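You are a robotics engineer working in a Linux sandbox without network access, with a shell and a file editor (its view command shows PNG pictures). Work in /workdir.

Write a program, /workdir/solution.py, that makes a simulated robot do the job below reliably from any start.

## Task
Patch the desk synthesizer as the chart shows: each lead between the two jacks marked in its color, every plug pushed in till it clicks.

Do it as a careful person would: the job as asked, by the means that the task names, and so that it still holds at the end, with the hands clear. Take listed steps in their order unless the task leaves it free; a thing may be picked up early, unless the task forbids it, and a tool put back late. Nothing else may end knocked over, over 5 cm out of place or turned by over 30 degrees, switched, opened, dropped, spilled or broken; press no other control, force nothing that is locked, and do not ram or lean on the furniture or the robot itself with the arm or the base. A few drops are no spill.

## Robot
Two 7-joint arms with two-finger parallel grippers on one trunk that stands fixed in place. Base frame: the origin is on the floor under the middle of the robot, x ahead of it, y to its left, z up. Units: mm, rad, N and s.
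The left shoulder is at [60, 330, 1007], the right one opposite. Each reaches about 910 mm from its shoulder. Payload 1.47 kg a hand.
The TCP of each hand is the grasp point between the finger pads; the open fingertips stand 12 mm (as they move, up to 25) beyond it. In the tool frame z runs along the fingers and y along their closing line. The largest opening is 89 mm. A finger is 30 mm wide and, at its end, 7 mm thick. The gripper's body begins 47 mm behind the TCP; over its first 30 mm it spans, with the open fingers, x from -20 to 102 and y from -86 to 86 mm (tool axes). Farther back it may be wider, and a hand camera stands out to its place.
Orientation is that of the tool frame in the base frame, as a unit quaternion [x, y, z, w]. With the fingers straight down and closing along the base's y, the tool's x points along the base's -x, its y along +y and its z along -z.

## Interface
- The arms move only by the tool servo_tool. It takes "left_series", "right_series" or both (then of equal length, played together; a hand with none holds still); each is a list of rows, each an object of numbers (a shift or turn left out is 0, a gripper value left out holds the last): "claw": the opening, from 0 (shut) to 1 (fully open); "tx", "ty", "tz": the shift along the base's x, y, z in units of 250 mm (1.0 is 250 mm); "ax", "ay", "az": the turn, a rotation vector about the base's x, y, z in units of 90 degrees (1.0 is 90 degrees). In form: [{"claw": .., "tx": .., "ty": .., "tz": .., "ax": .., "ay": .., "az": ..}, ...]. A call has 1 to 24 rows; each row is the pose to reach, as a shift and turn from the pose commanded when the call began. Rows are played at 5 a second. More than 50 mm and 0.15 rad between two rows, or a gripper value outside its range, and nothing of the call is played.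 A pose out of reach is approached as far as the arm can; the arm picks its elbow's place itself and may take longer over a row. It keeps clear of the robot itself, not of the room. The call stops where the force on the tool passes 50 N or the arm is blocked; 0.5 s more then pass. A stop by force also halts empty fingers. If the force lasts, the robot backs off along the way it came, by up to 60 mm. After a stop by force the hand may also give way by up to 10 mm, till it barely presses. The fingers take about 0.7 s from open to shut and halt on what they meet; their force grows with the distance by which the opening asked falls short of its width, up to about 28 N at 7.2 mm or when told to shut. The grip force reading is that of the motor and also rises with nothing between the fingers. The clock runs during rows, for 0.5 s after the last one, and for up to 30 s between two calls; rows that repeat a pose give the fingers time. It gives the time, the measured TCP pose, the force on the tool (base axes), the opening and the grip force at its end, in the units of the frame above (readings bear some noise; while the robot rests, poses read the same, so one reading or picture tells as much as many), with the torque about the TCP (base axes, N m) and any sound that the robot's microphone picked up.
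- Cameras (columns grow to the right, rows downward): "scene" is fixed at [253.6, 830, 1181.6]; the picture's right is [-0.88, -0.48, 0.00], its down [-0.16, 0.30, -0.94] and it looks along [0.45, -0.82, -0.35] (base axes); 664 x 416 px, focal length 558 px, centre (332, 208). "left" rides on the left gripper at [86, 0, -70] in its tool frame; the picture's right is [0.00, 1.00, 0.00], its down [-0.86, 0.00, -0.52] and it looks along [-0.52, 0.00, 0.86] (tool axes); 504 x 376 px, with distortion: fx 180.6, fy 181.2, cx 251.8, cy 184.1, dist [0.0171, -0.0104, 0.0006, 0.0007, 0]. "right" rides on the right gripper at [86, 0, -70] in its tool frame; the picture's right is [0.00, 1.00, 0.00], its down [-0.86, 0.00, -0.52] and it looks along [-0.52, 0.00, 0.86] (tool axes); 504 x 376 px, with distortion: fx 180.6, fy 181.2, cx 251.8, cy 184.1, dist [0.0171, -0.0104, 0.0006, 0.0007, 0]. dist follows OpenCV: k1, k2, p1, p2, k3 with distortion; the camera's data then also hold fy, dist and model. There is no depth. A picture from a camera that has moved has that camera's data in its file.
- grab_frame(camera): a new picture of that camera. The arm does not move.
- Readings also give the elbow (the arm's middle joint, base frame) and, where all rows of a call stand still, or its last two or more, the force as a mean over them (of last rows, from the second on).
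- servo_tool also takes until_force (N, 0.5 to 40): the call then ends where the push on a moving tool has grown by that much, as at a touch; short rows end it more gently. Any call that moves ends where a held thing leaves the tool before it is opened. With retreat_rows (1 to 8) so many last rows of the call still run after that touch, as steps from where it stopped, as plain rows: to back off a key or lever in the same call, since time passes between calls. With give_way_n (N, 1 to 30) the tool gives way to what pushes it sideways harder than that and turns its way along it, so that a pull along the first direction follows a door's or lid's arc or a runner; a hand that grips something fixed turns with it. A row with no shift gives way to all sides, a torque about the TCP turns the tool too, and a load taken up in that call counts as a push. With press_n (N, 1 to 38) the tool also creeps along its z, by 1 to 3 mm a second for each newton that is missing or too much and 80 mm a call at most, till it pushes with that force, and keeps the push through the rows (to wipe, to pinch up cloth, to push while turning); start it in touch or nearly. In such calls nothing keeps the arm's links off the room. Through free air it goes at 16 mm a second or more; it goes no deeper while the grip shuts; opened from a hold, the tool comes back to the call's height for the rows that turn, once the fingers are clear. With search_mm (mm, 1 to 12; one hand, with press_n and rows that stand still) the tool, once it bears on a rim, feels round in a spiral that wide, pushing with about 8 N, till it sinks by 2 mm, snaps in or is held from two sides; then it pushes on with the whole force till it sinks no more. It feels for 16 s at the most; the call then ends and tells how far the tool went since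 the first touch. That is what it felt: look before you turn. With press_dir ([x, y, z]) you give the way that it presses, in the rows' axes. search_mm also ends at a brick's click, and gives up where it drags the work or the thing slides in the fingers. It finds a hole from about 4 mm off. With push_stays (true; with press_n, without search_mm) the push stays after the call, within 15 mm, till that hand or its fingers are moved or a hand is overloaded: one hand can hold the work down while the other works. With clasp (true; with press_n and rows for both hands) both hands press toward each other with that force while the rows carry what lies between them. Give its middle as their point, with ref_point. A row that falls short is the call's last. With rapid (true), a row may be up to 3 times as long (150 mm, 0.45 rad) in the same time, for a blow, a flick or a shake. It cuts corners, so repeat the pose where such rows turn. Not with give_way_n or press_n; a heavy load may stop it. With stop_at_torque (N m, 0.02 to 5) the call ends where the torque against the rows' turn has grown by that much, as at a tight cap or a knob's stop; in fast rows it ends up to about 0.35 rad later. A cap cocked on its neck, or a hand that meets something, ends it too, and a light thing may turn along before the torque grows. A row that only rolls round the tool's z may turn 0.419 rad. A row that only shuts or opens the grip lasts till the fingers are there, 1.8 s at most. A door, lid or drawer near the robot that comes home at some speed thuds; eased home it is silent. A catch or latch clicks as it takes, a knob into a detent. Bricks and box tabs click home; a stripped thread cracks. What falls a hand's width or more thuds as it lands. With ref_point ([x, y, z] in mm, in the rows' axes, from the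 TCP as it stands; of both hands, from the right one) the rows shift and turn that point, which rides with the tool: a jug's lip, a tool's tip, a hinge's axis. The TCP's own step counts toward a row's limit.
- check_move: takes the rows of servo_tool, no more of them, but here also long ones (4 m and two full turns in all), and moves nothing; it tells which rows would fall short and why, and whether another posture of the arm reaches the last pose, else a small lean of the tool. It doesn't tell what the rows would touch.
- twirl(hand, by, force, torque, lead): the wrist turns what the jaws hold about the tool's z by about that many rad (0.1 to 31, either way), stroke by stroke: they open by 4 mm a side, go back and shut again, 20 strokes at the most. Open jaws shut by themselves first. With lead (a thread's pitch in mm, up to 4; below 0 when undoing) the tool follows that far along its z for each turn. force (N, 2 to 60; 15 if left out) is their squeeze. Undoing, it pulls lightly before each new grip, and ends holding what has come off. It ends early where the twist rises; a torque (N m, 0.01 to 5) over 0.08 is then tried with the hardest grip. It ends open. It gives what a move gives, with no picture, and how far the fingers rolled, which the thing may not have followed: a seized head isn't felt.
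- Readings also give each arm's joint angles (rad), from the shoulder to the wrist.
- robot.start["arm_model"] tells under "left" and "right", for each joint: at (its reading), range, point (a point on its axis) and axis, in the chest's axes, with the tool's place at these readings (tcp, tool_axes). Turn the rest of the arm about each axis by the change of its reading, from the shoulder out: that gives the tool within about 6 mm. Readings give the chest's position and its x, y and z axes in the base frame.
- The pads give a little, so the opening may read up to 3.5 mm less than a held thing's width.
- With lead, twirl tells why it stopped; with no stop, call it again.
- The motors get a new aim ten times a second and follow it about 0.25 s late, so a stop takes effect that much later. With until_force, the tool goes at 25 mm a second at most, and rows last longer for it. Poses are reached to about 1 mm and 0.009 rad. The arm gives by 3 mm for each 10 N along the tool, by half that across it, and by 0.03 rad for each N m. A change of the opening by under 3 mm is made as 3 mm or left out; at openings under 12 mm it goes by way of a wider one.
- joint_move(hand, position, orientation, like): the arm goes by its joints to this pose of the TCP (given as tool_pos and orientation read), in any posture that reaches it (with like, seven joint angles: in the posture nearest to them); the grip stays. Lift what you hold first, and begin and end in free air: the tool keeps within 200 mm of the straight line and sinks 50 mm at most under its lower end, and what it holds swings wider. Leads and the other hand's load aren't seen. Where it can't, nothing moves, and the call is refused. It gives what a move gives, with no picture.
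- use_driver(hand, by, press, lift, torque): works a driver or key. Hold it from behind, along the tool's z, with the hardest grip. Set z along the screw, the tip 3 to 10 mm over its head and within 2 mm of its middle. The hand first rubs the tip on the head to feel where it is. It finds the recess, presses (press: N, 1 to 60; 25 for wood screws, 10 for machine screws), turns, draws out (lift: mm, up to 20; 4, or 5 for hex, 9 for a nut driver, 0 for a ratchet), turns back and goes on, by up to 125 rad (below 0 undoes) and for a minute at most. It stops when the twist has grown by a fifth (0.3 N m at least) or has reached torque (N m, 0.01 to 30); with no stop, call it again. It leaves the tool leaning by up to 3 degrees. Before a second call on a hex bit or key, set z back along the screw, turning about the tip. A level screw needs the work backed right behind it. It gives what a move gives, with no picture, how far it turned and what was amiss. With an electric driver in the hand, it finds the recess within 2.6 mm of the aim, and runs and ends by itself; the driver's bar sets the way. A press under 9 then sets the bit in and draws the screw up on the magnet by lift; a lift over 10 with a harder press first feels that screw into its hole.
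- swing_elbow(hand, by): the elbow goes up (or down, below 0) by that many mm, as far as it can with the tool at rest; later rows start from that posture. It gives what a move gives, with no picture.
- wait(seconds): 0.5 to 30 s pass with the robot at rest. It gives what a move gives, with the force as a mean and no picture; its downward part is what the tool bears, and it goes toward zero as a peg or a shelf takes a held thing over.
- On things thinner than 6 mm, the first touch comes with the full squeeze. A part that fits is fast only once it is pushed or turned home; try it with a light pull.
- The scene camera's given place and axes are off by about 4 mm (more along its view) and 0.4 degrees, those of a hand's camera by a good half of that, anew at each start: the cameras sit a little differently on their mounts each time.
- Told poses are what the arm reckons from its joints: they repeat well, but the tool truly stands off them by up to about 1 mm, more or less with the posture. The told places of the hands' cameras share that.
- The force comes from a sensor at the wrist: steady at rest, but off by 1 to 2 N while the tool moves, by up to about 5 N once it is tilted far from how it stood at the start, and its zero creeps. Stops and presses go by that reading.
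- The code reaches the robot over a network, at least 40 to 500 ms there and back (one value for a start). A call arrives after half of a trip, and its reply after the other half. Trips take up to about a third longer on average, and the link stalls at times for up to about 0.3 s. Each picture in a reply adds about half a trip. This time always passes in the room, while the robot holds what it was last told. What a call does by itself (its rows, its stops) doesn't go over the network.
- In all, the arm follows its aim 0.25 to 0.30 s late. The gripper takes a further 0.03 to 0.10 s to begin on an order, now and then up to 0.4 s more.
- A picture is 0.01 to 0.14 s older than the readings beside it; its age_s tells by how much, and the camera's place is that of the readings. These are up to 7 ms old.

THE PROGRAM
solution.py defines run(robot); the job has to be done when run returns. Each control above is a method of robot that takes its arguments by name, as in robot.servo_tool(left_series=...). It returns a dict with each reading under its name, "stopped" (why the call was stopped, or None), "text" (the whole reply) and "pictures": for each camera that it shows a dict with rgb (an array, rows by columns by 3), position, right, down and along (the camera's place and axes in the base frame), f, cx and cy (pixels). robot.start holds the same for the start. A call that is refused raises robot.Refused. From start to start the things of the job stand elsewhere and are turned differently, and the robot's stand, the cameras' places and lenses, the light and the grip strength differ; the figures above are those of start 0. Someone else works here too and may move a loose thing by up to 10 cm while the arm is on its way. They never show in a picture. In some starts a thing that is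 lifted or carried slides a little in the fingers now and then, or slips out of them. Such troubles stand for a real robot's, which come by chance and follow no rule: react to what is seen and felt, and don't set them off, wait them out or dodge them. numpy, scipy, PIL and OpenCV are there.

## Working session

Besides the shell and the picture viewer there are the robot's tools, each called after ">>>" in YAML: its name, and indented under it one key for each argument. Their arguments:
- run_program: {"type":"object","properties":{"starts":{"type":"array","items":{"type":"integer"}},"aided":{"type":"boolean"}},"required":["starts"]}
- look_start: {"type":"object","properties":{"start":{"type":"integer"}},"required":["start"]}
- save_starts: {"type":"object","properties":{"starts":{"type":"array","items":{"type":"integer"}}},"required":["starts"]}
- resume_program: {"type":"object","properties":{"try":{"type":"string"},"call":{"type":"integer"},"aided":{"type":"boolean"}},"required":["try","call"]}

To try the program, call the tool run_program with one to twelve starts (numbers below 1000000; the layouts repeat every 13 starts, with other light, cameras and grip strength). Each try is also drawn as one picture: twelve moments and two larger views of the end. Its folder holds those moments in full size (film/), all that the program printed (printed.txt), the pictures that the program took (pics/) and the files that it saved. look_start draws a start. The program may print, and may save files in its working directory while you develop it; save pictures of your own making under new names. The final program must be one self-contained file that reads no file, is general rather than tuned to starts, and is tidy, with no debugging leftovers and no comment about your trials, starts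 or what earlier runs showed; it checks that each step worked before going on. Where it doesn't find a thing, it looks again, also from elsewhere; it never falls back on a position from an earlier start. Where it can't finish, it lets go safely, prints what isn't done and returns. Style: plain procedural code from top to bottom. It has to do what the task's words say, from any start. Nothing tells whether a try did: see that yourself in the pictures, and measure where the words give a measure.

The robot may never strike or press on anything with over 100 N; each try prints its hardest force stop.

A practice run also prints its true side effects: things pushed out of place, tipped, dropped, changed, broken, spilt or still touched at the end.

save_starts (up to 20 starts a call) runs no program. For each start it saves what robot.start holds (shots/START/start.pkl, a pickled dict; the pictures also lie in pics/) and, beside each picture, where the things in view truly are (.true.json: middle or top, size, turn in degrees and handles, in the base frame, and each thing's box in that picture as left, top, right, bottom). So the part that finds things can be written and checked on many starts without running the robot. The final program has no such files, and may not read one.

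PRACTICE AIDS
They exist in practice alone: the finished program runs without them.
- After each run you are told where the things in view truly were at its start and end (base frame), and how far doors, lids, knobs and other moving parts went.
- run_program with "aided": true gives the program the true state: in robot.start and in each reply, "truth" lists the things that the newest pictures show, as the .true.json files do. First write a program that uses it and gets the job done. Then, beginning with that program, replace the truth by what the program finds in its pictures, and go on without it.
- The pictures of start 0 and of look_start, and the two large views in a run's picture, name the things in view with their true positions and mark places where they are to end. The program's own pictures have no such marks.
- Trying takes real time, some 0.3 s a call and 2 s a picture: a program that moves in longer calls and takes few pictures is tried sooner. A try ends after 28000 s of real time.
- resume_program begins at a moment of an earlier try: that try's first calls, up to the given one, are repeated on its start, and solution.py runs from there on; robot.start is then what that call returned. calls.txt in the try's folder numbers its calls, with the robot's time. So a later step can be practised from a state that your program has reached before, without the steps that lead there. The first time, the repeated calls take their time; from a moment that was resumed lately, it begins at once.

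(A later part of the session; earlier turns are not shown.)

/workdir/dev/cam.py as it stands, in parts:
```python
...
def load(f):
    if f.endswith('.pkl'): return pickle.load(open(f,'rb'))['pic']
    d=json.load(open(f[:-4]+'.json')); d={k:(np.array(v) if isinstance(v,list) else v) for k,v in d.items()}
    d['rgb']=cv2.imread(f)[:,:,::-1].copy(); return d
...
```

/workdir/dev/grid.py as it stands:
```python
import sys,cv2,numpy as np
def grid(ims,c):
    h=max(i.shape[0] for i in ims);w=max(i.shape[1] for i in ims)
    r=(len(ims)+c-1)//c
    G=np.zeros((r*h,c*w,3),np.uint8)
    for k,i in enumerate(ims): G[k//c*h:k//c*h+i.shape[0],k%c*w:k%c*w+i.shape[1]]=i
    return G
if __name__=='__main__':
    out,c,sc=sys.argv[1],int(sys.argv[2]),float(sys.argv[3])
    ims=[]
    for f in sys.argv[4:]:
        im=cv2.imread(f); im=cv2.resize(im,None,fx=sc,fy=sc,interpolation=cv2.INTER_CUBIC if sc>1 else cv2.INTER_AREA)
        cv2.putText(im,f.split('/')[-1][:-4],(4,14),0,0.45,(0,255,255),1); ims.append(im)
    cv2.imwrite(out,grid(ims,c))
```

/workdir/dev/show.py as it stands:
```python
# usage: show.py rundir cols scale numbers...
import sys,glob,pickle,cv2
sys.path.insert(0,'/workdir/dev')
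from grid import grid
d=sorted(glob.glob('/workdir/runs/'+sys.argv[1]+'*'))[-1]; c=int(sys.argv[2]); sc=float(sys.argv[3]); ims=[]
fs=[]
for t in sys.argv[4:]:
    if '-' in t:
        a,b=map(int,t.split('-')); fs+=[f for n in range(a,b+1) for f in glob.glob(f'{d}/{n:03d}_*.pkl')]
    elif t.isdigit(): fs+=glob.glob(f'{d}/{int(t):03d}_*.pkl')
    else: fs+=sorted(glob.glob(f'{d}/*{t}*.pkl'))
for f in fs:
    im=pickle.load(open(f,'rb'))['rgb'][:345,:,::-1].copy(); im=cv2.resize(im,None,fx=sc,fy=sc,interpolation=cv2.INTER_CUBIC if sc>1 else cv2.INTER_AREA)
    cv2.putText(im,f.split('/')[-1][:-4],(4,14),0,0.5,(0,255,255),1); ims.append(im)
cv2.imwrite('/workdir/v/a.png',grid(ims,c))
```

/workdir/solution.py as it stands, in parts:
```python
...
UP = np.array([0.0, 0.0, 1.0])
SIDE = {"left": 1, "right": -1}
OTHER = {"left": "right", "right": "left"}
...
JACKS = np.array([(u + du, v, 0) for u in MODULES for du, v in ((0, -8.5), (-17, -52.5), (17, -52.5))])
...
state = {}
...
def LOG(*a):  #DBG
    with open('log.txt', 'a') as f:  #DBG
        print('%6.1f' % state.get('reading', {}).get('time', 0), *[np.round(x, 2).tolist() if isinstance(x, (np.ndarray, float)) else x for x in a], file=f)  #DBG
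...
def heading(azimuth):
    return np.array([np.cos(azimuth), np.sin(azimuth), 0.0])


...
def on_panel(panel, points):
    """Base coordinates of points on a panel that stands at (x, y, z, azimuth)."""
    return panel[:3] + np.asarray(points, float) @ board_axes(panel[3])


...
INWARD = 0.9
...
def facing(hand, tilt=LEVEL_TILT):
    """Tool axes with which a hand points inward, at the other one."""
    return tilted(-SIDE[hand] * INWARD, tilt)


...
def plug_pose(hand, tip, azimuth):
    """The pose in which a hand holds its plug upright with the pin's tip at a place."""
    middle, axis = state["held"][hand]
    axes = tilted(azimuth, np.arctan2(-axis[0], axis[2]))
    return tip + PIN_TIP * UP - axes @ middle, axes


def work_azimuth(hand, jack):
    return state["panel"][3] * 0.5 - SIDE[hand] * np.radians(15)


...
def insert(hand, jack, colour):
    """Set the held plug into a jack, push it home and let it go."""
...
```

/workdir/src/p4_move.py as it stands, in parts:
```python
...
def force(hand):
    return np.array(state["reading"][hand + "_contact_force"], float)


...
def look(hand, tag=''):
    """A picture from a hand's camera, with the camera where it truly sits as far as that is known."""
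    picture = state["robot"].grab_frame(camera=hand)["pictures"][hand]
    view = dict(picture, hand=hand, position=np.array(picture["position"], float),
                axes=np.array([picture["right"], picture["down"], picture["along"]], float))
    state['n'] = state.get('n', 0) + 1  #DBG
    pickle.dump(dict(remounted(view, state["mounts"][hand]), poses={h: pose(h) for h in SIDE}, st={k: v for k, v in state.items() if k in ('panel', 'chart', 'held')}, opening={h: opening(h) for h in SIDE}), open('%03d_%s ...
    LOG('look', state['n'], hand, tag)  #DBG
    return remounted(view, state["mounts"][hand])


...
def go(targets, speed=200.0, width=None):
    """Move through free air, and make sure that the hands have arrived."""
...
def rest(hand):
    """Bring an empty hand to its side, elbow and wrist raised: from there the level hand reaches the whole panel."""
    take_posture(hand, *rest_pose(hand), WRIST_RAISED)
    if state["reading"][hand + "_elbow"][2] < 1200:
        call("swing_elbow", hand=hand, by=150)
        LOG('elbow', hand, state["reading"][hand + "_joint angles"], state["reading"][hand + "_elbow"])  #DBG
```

View /workdir/runs/023_start0/film.png

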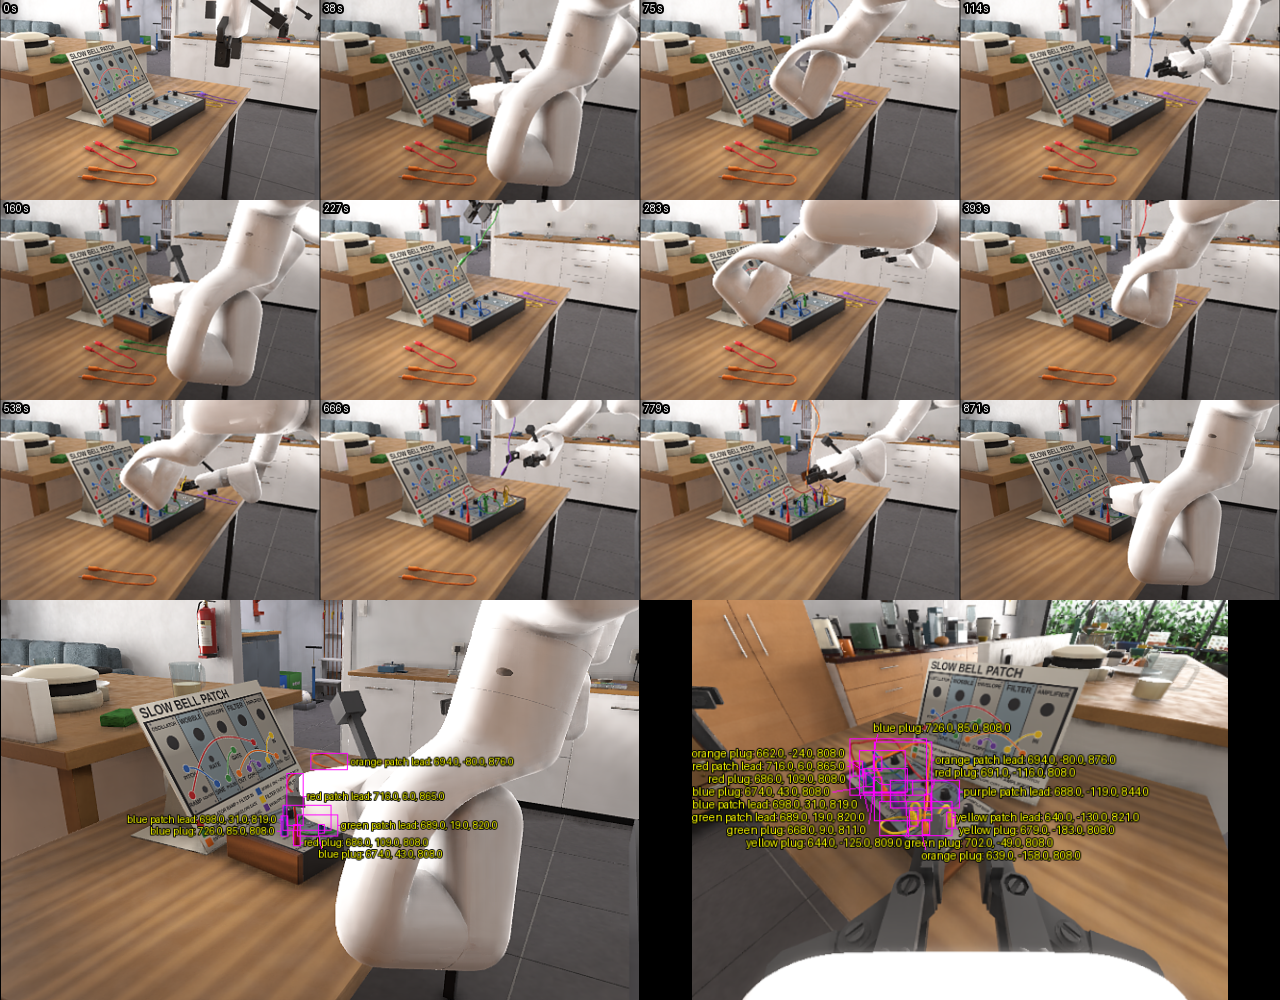

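View /workdir/v/a.png

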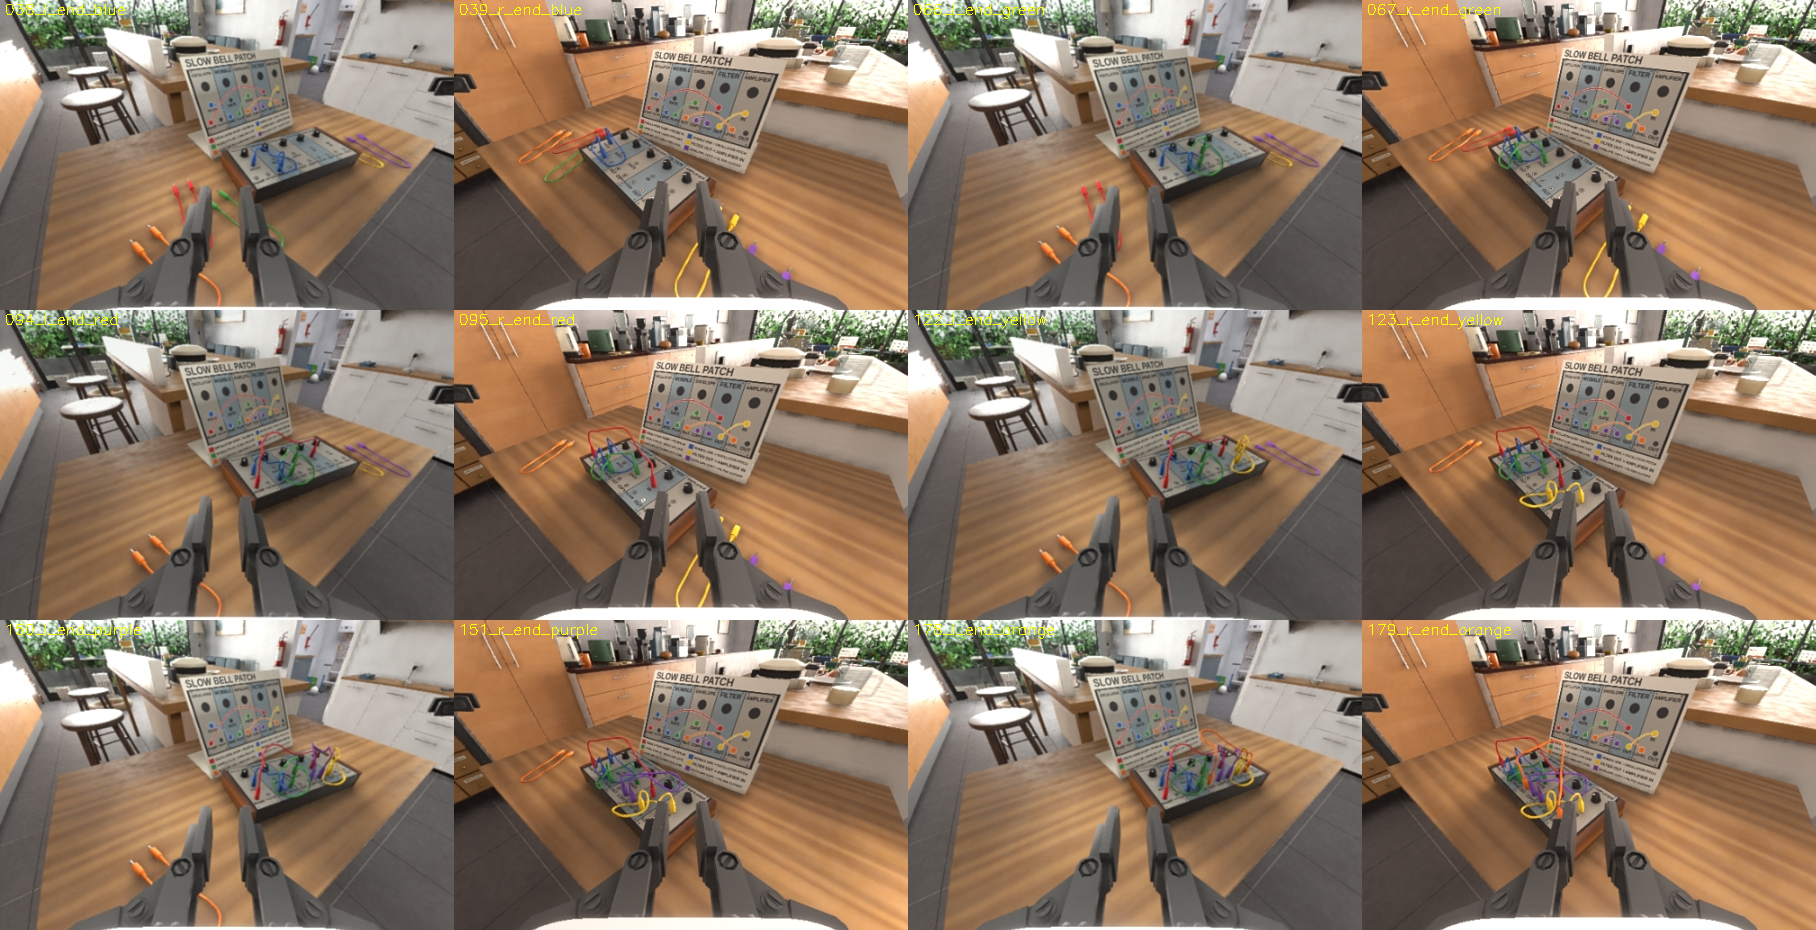

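```bash
cd /workdir && ls -l --time-style=full-iso runs/023_start0 | awk '{print $7,$9}' | sed -n '2p;100p;180,190p'; awk '$1>286 && $1<312' runs/023_start0/log.txt | cut -c1-120; python dev/show.py 023 4 0.9 both_green hover_green side_green done_green hover_blue side_blue done_blue
```

```text
04:14:46.538861223 001_l_sv.pkl
04:30:29.570571883 099_l_far_yellow.pkl
04:45:24.737599184 179_r_end_orange.pkl
00:00:00.000000000 calls.txt
04:45:47.788246528 film
00:00:00.000000000 film.png
04:45:24.737599184 log.txt
04:45:24.725703706 pics
04:14:38.147759310 printed.txt
04:14:37.865776651 solution.py
 287.3 look 63 left hover_green
 287.3 look 64 right side_green
 287.3 panel [710.93, -49.46, 796.46] -10.01 [0.0, 0.01, 0.03] [-0.01, -0.01, 0.01] [0.0, 0.0, 0.0] [0.0, 0.0, 0.0] [14]
 287.3 [0.768, 0.866, -0.225, 2.021, 0.251, -0.956, 0.103]
 287.3 hole [668.09, 9.88, 796.46] [0.04, 0.25, 0.0] 14
 290.9 over [-0.02, -0.68, 18.13]
 292.7 down [0.68, -0.48, 9.33] [0.2, -1.6, 3.7]
 293.7 push [0.48, -0.48, 7.93] [-1.8, -0.3, 7.0] [0.11, 0.24, -0.1]
 294.8 push [0.58, -0.58, 4.73] [-1.3, -0.6, 6.6] [0.11, 0.24, -0.1]
 295.8 push [0.78, -0.78, 4.33] [-2.2, 0.5, 11.1] [-0.19, -0.03, -0.15]
 296.8 push [0.68, -0.38, 3.83] [-3.5, 1.1, 14.2] [-0.17, 0.12, -0.15]
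 297.9 push [0.28, -0.28, 3.23] [-3.0, 1.8, 17.5] [0.57, 0.32, 0.08]
 298.9 push [0.18, -0.38, 2.33] [-3.7, 1.5, 20.9] [0.1, 0.56, 0.0]
 299.9 push [0.48, -0.48, 1.43] [-3.2, 1.1, 23.7] [0.05, 0.15, 0.16]
 300.9 push [0.28, -0.48, 0.83] [-4.1, 1.9, 27.1] [0.18, 0.48, 0.05]
 301.9 push [0.48, -0.58, 0.73] [-3.9, 1.3, 30.6] [0.19, 0.13, -0.02]
 303.0 push [0.28, -0.58, 0.53] [-3.5, 1.1, 33.6] [0.16, 0.49, -0.11]
 304.0 push [0.38, -0.58, -0.37] [-1.9, 0.3, 35.9] [0.18, 0.64, -0.1]
 305.0 push [0.58, -0.58, -0.77] [-3.5, 1.9, 39.6] [0.04, 0.09, 0.15]
 306.1 push [0.68, -0.48, -0.87] [-4.8, 2.2, 44.5] [0.29, 0.44, 0.3]
 306.9 ease [0.98, -0.68, -0.57] [12.7, -6.5, 14.4]
 307.7 ease [1.28, -0.98, -0.27] [11.5, -5.7, 6.8]
 308.6 ease [1.58, -1.18, 0.13] [8.0, -4.5, 4.2]
 309.4 ease [1.78, -1.28, 0.23] [5.1, -2.0, 4.2]
 310.2 ease [1.98, -1.08, 0.33] [5.0, -2.7, 0.9]
```

View /workdir/v/a.png

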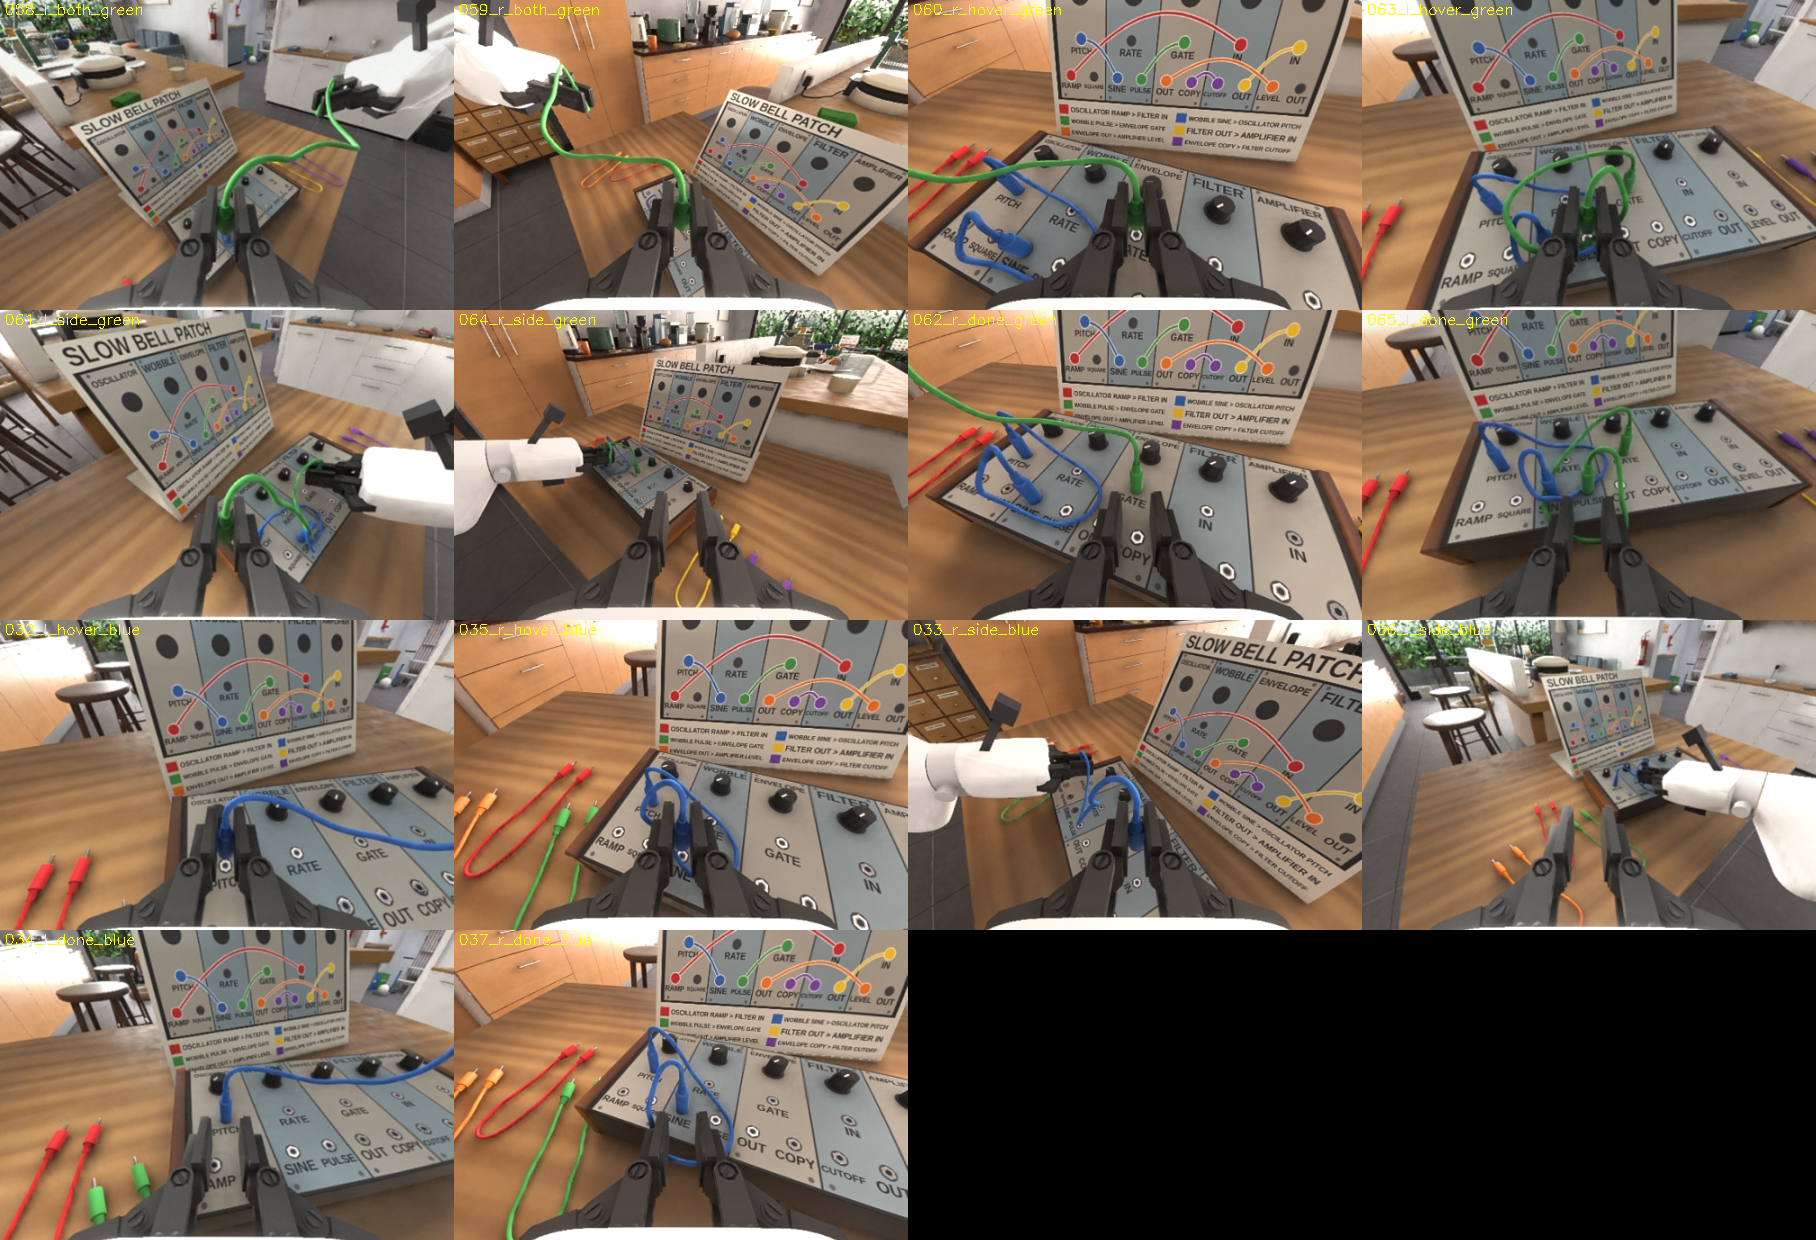

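```bash
cd /workdir && for d in runs/*; do echo $d $(stat -c %y $d/solution.py | cut -c12-19) $(stat -c %y $d/film | cut -c12-19) $(tail -1 $d/calls.txt); done | tail -32; nproc; uptime; python dev/show.py 023 4 0.9 hover_red done_red hover_yellow done_yellow hover_purple done_purple hover_orange done_orange
```

```text
runs/003_start0 02:22:04 02:22:46 33 44.3 s grab_frame
runs/004_start0 02:24:08 02:25:32 37 37.8 s grab_frame
runs/005_start0 02:29:44 02:30:13 6 9.0 s servo_tool
runs/006_start0 02:32:30 02:33:03 27 32.2 s servo_tool
runs/006_start1 02:32:46 02:33:19 27 31.3 s servo_tool
runs/006_start2 02:32:29 02:33:05 27 37.6 s servo_tool
runs/006_start3 02:32:45 02:33:24 27 40.7 s servo_tool
runs/006_start4 02:32:30 02:33:04 27 33.4 s servo_tool
runs/006_start5 02:32:46 02:33:21 27 33.9 s servo_tool
runs/006_start6 02:32:30 02:33:04 27 32.2 s servo_tool
runs/007_start10 02:34:27 02:35:06 27 34.5 s servo_tool
runs/007_start11 02:34:09 02:34:48 27 34.5 s servo_tool
runs/007_start12 02:34:09 02:34:45 27 32.4 s servo_tool
runs/007_start7 02:34:25 02:35:03 27 33.2 s servo_tool
runs/007_start8 02:34:08 02:34:43 27 32.2 s servo_tool
runs/007_start9 02:34:09 02:34:50 27 36.4 s servo_tool
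runs/008_start0 02:35:57 02:37:20 25 39.1 s grab_frame
runs/009_start0 03:04:49 03:07:03 69 68.2 s grab_frame
runs/010_start0 03:07:34 03:09:40 112 91.9 s grab_frame
runs/011_start0 03:22:23 03:23:13 27 46.0 s grab_frame
runs/012_start0 03:24:04 03:26:55 52 89.8 s servo_tool
runs/013_start0 03:28:24 03:31:33 78 119.4 s servo_tool
runs/014_start0 03:33:05 03:33:19 3 9.9 s servo_tool
runs/015_start0 03:33:45 03:34:46 33 72.9 s check_move
runs/016_start0 03:35:44 03:38:10 73 181.8 s joint_move
runs/017_start0 03:39:00 03:42:11 69 111.0 s grab_frame
runs/018_start0 03:43:10 03:46:45 109 165.0 s wait
runs/019_start0 03:47:25 03:50:06 71 102.1 s grab_frame
runs/020_start0 03:50:43 03:54:39 78 122.8 s servo_tool
runs/021_start0 03:56:53 04:04:25 179 247.3 s servo_tool
runs/022_start0 04:09:22 04:10:23 35 50.8 s servo_tool
runs/023_start0 04:14:37 04:45:47 662 870.6 s grab_frame
2
 05:02:48 up  2:56,  0 users,  load average: 0.05, 0.01, 0.00
```

View /workdir/v/a.png

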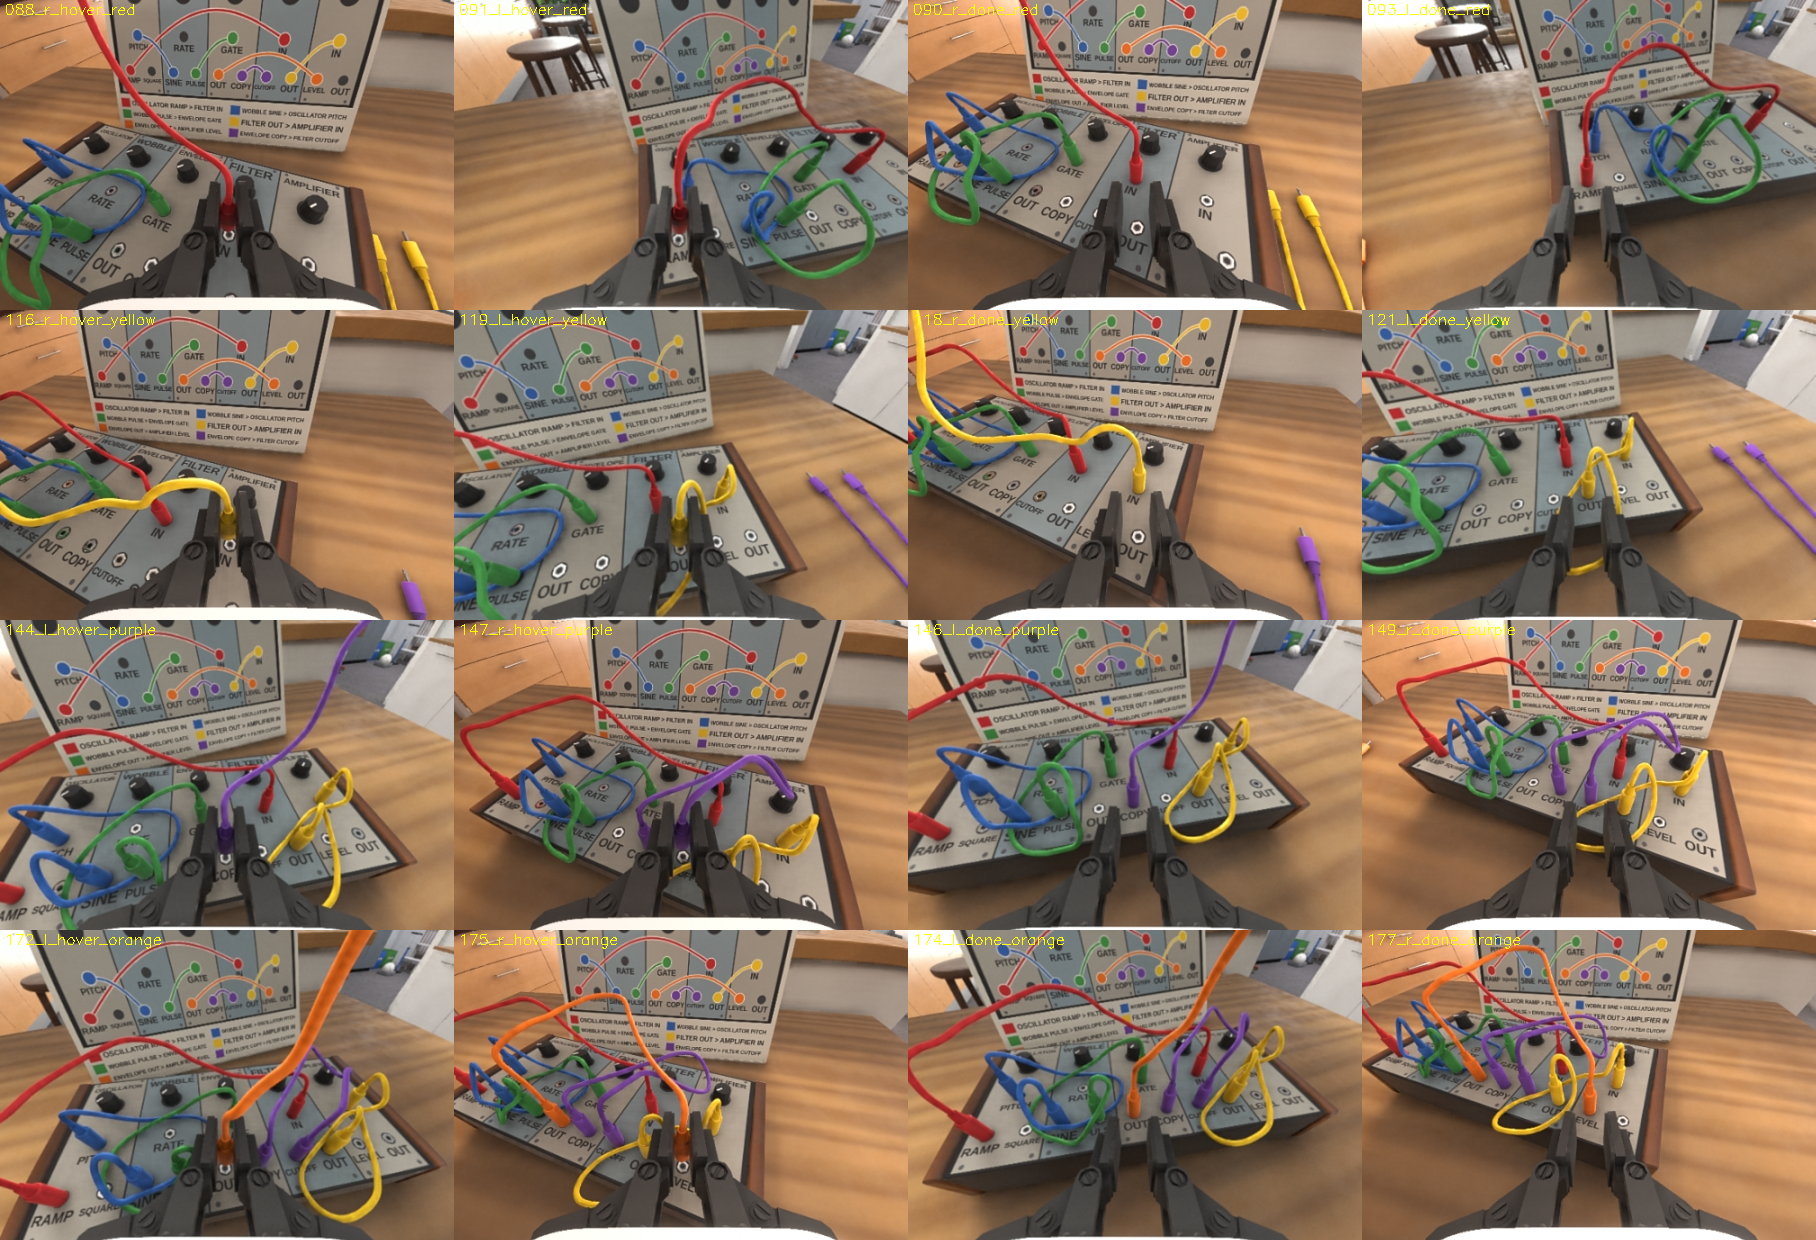

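```bash
cd /workdir && sed -i "s/if k in ('panel', 'chart', 'held')}/if k not in ('robot', 'reading')}/" src/p4_move.py && cat > dev/resume.py <<'E'
# usage: resume.py runprefix pklnumber experiment.py  -> writes solution.py, prints the call to resume from
import sys,glob,pickle,numpy as np,re
d=sorted(glob.glob('/workdir/runs/'+sys.argv[1]+'*'))[-1]; n=int(sys.argv[2])
v=pickle.load(open(glob.glob(f'{d}/{n:03d}_*.pkl')[0],'rb')); st=v['st']
if 'mounts' not in st: st['mounts']={'left':np.r_[0.38,-1.55,2.52,np.radians([-0.12,-0.24,0.34])],'right':np.r_[-0.83,1.4,4.24,np.radians([-0.01,0.07,0.1])]}
calls=[l.split()[0] for l in open(d+'/calls.txt') if 'grab_frame' in l]
src=''.join(open(f).read() for f in sorted(glob.glob('/workdir/src/p*.py')))
st['n']=n
open('/workdir/solution.py','w').write(src+'\nSAVED=pickle.loads(%r)\n'%pickle.dumps(st)+open(sys.argv[3]).read())
print(d.split('/')[-1],calls[n-1])
E
cat > dev/x2.py <<'E'
def scene(tag):
    p=state['robot'].grab_frame(camera='scene')['pictures']['scene']; state['n']+=1
    pickle.dump(dict(rgb=cv2.resize(p['rgb'][:345,60:564],(504,345))),open('%03d_s_%s.pkl'%(state['n'],tag),'wb'))
def run(robot):
    state.update(SAVED,robot=robot,reading=robot.start)
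    hand,other,colour,jacks='right','left','blue',(0,4); side=SIDE[hand]
    middle = np.array([610.0, 0.0, 1080.0])
    for rise,d,tilt in ((60,135,72),(30,145,55),(0,160,35)):
        half = d * np.array([0, side * np.cos(np.radians(rise)), -np.sin(np.radians(rise))])
        go({hand: (middle + half, facing(hand, np.radians(tilt))), other: (middle - half, facing(other, np.radians(tilt)))}, speed=150)
    LOG([state["reading"][h + "_joint angles"] for h in SIDE], force('left'), force('right'))
    look('left','taut'); look('right','taut'); scene('taut')
    go({h:(middle+[0,65*SIDE[h],0],facing(h,np.radians(35))) for h in SIDE},speed=150)
    look('left','near'); look('right','near'); scene('near')
    go({h:(middle+[0,65*SIDE[h],-60],facing(h,np.radians(72))) for h in SIDE},speed=150)
    look('left','up'); look('right','up'); scene('up')
    jack_of = dict(zip(SIDE, jacks))
    first = min(SIDE, key=lambda h: -JACKS[jack_of[h], 1]); second = OTHER[first]
    hole = on_panel(state["panel"], JACKS[jack_of[first]])
    aside = 130 * SIDE[second] * heading(state["panel"][3] + np.pi / 2)
    for up in (150,70):
        go({first: plug_pose(first, hole + up * UP, work_azimuth(first, jack_of[first])), second: plug_pose(second, hole + aside + max(up,90) * UP, -SIDE[second] * INWARD)}, speed=150)
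    insert(first, jack_of[first], colour)
    rest(first)
    insert(second, jack_of[second], colour)
    rest(second)
    look('left','end')
E
python dev/resume.py 023 29 dev/x2.py; ls runs/023_start0 | sed -n 28,31p
```

```text
023_start0 78
028_r_open_blue.pkl
029_r_held_blue.pkl
030_r_both_blue.pkl
031_l_both_blue.pkl
```

>>> resume_program:
  try: "023_start0"
  call: 78

```text
start 0: the program ran to its end; ended at 182 s after 60 calls; force stops 0; side effects: none; picture: runs/024_start0/film.png
truly, at the start (base frame, mm): red patch lead middle [697.0, 275.0, 743.0]; red plug middle [804.0, 279.0, 746.0], turned -99.0 degrees; red plug middle [798.0, 239.0, 746.0], turned -99.0 degrees; blue patch lead middle [739.0, -392.0, 743.0]; blue plug middle [829.0, -352.0, 746.0], turned -70.0 degrees; green patch lead middle [617.0, 174.0, 743.0]; green plug middle [713.0, 221.0, 746.0], turned -75.0 degrees; green plug middle [723.0, 182.0, 746.0], turned -75.0 degrees; yellow patch lead middle [617.0, -297.0, 743.0]; yellow plug middle [722.0, -319.0, 746.0], turned -91.0 degrees; orange patch lead middle [613.0, 339.0, 743.0]; orange plug middle [705.0, 393.0, 746.0], turned -70.0 degrees; orange plug middle [719.0, 356.0, 746.0], turned -70.0 degrees; purple patch lead middle [570.0, -378.0, 743.0]; purple plug middle [677.0, -369.0, 746.0], turned -96.0 degrees; purple plug middle [673.0, -409.0, 746.0], turned -96.0 degrees
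truly, at the end (base frame, mm): red patch lead middle [697.0, 275.0, 743.0]; red plug middle [804.0, 279.0, 746.0], turned -99.0 degrees; red plug middle [798.0, 239.0, 746.0], turned -99.0 degrees; blue patch lead middle [716.0, 31.0, 821.0]; blue plug middle [674.0, 43.0, 808.0], turned -28.0 degrees; blue plug middle [726.0, 85.0, 808.0], turned -132.0 degrees; green patch lead middle [617.0, 174.0, 743.0]; green plug middle [713.0, 221.0, 746.0], turned -75.0 degrees; green plug middle [723.0, 182.0, 746.0], turned -75.0 degrees; yellow patch lead middle [617.0, -297.0, 743.0]; yellow plug middle [722.0, -319.0, 746.0], turned -91.0 degrees; orange patch lead middle [613.0, 339.0, 743.0]; orange plug middle [705.0, 393.0, 746.0], turned -70.0 degrees; orange plug middle [719.0, 356.0, 746.0], turned -70.0 degrees; purple patch lead middle [567.0, -379.0, 743.0]; purple plug middle [677.0, -369.0, 746.0], turned -96.0 degrees
```

```bash
cd /workdir && grep -E "^ *[0-9.]+ \[\[|short" runs/024_start0/log.txt | cut -c1-250; python dev/show.py 024 4 0.9 30-46
```

```text
 122.8 [[0.431, 0.565, -0.616, 1.105, -2.286, -1.25, 2.035], [0.337, 0.56, -0.449, 1.063, -2.388, -1.236, 2.093]] [0.0, -0.2, 0.1] [0.0, 0.4, 0.0]
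```

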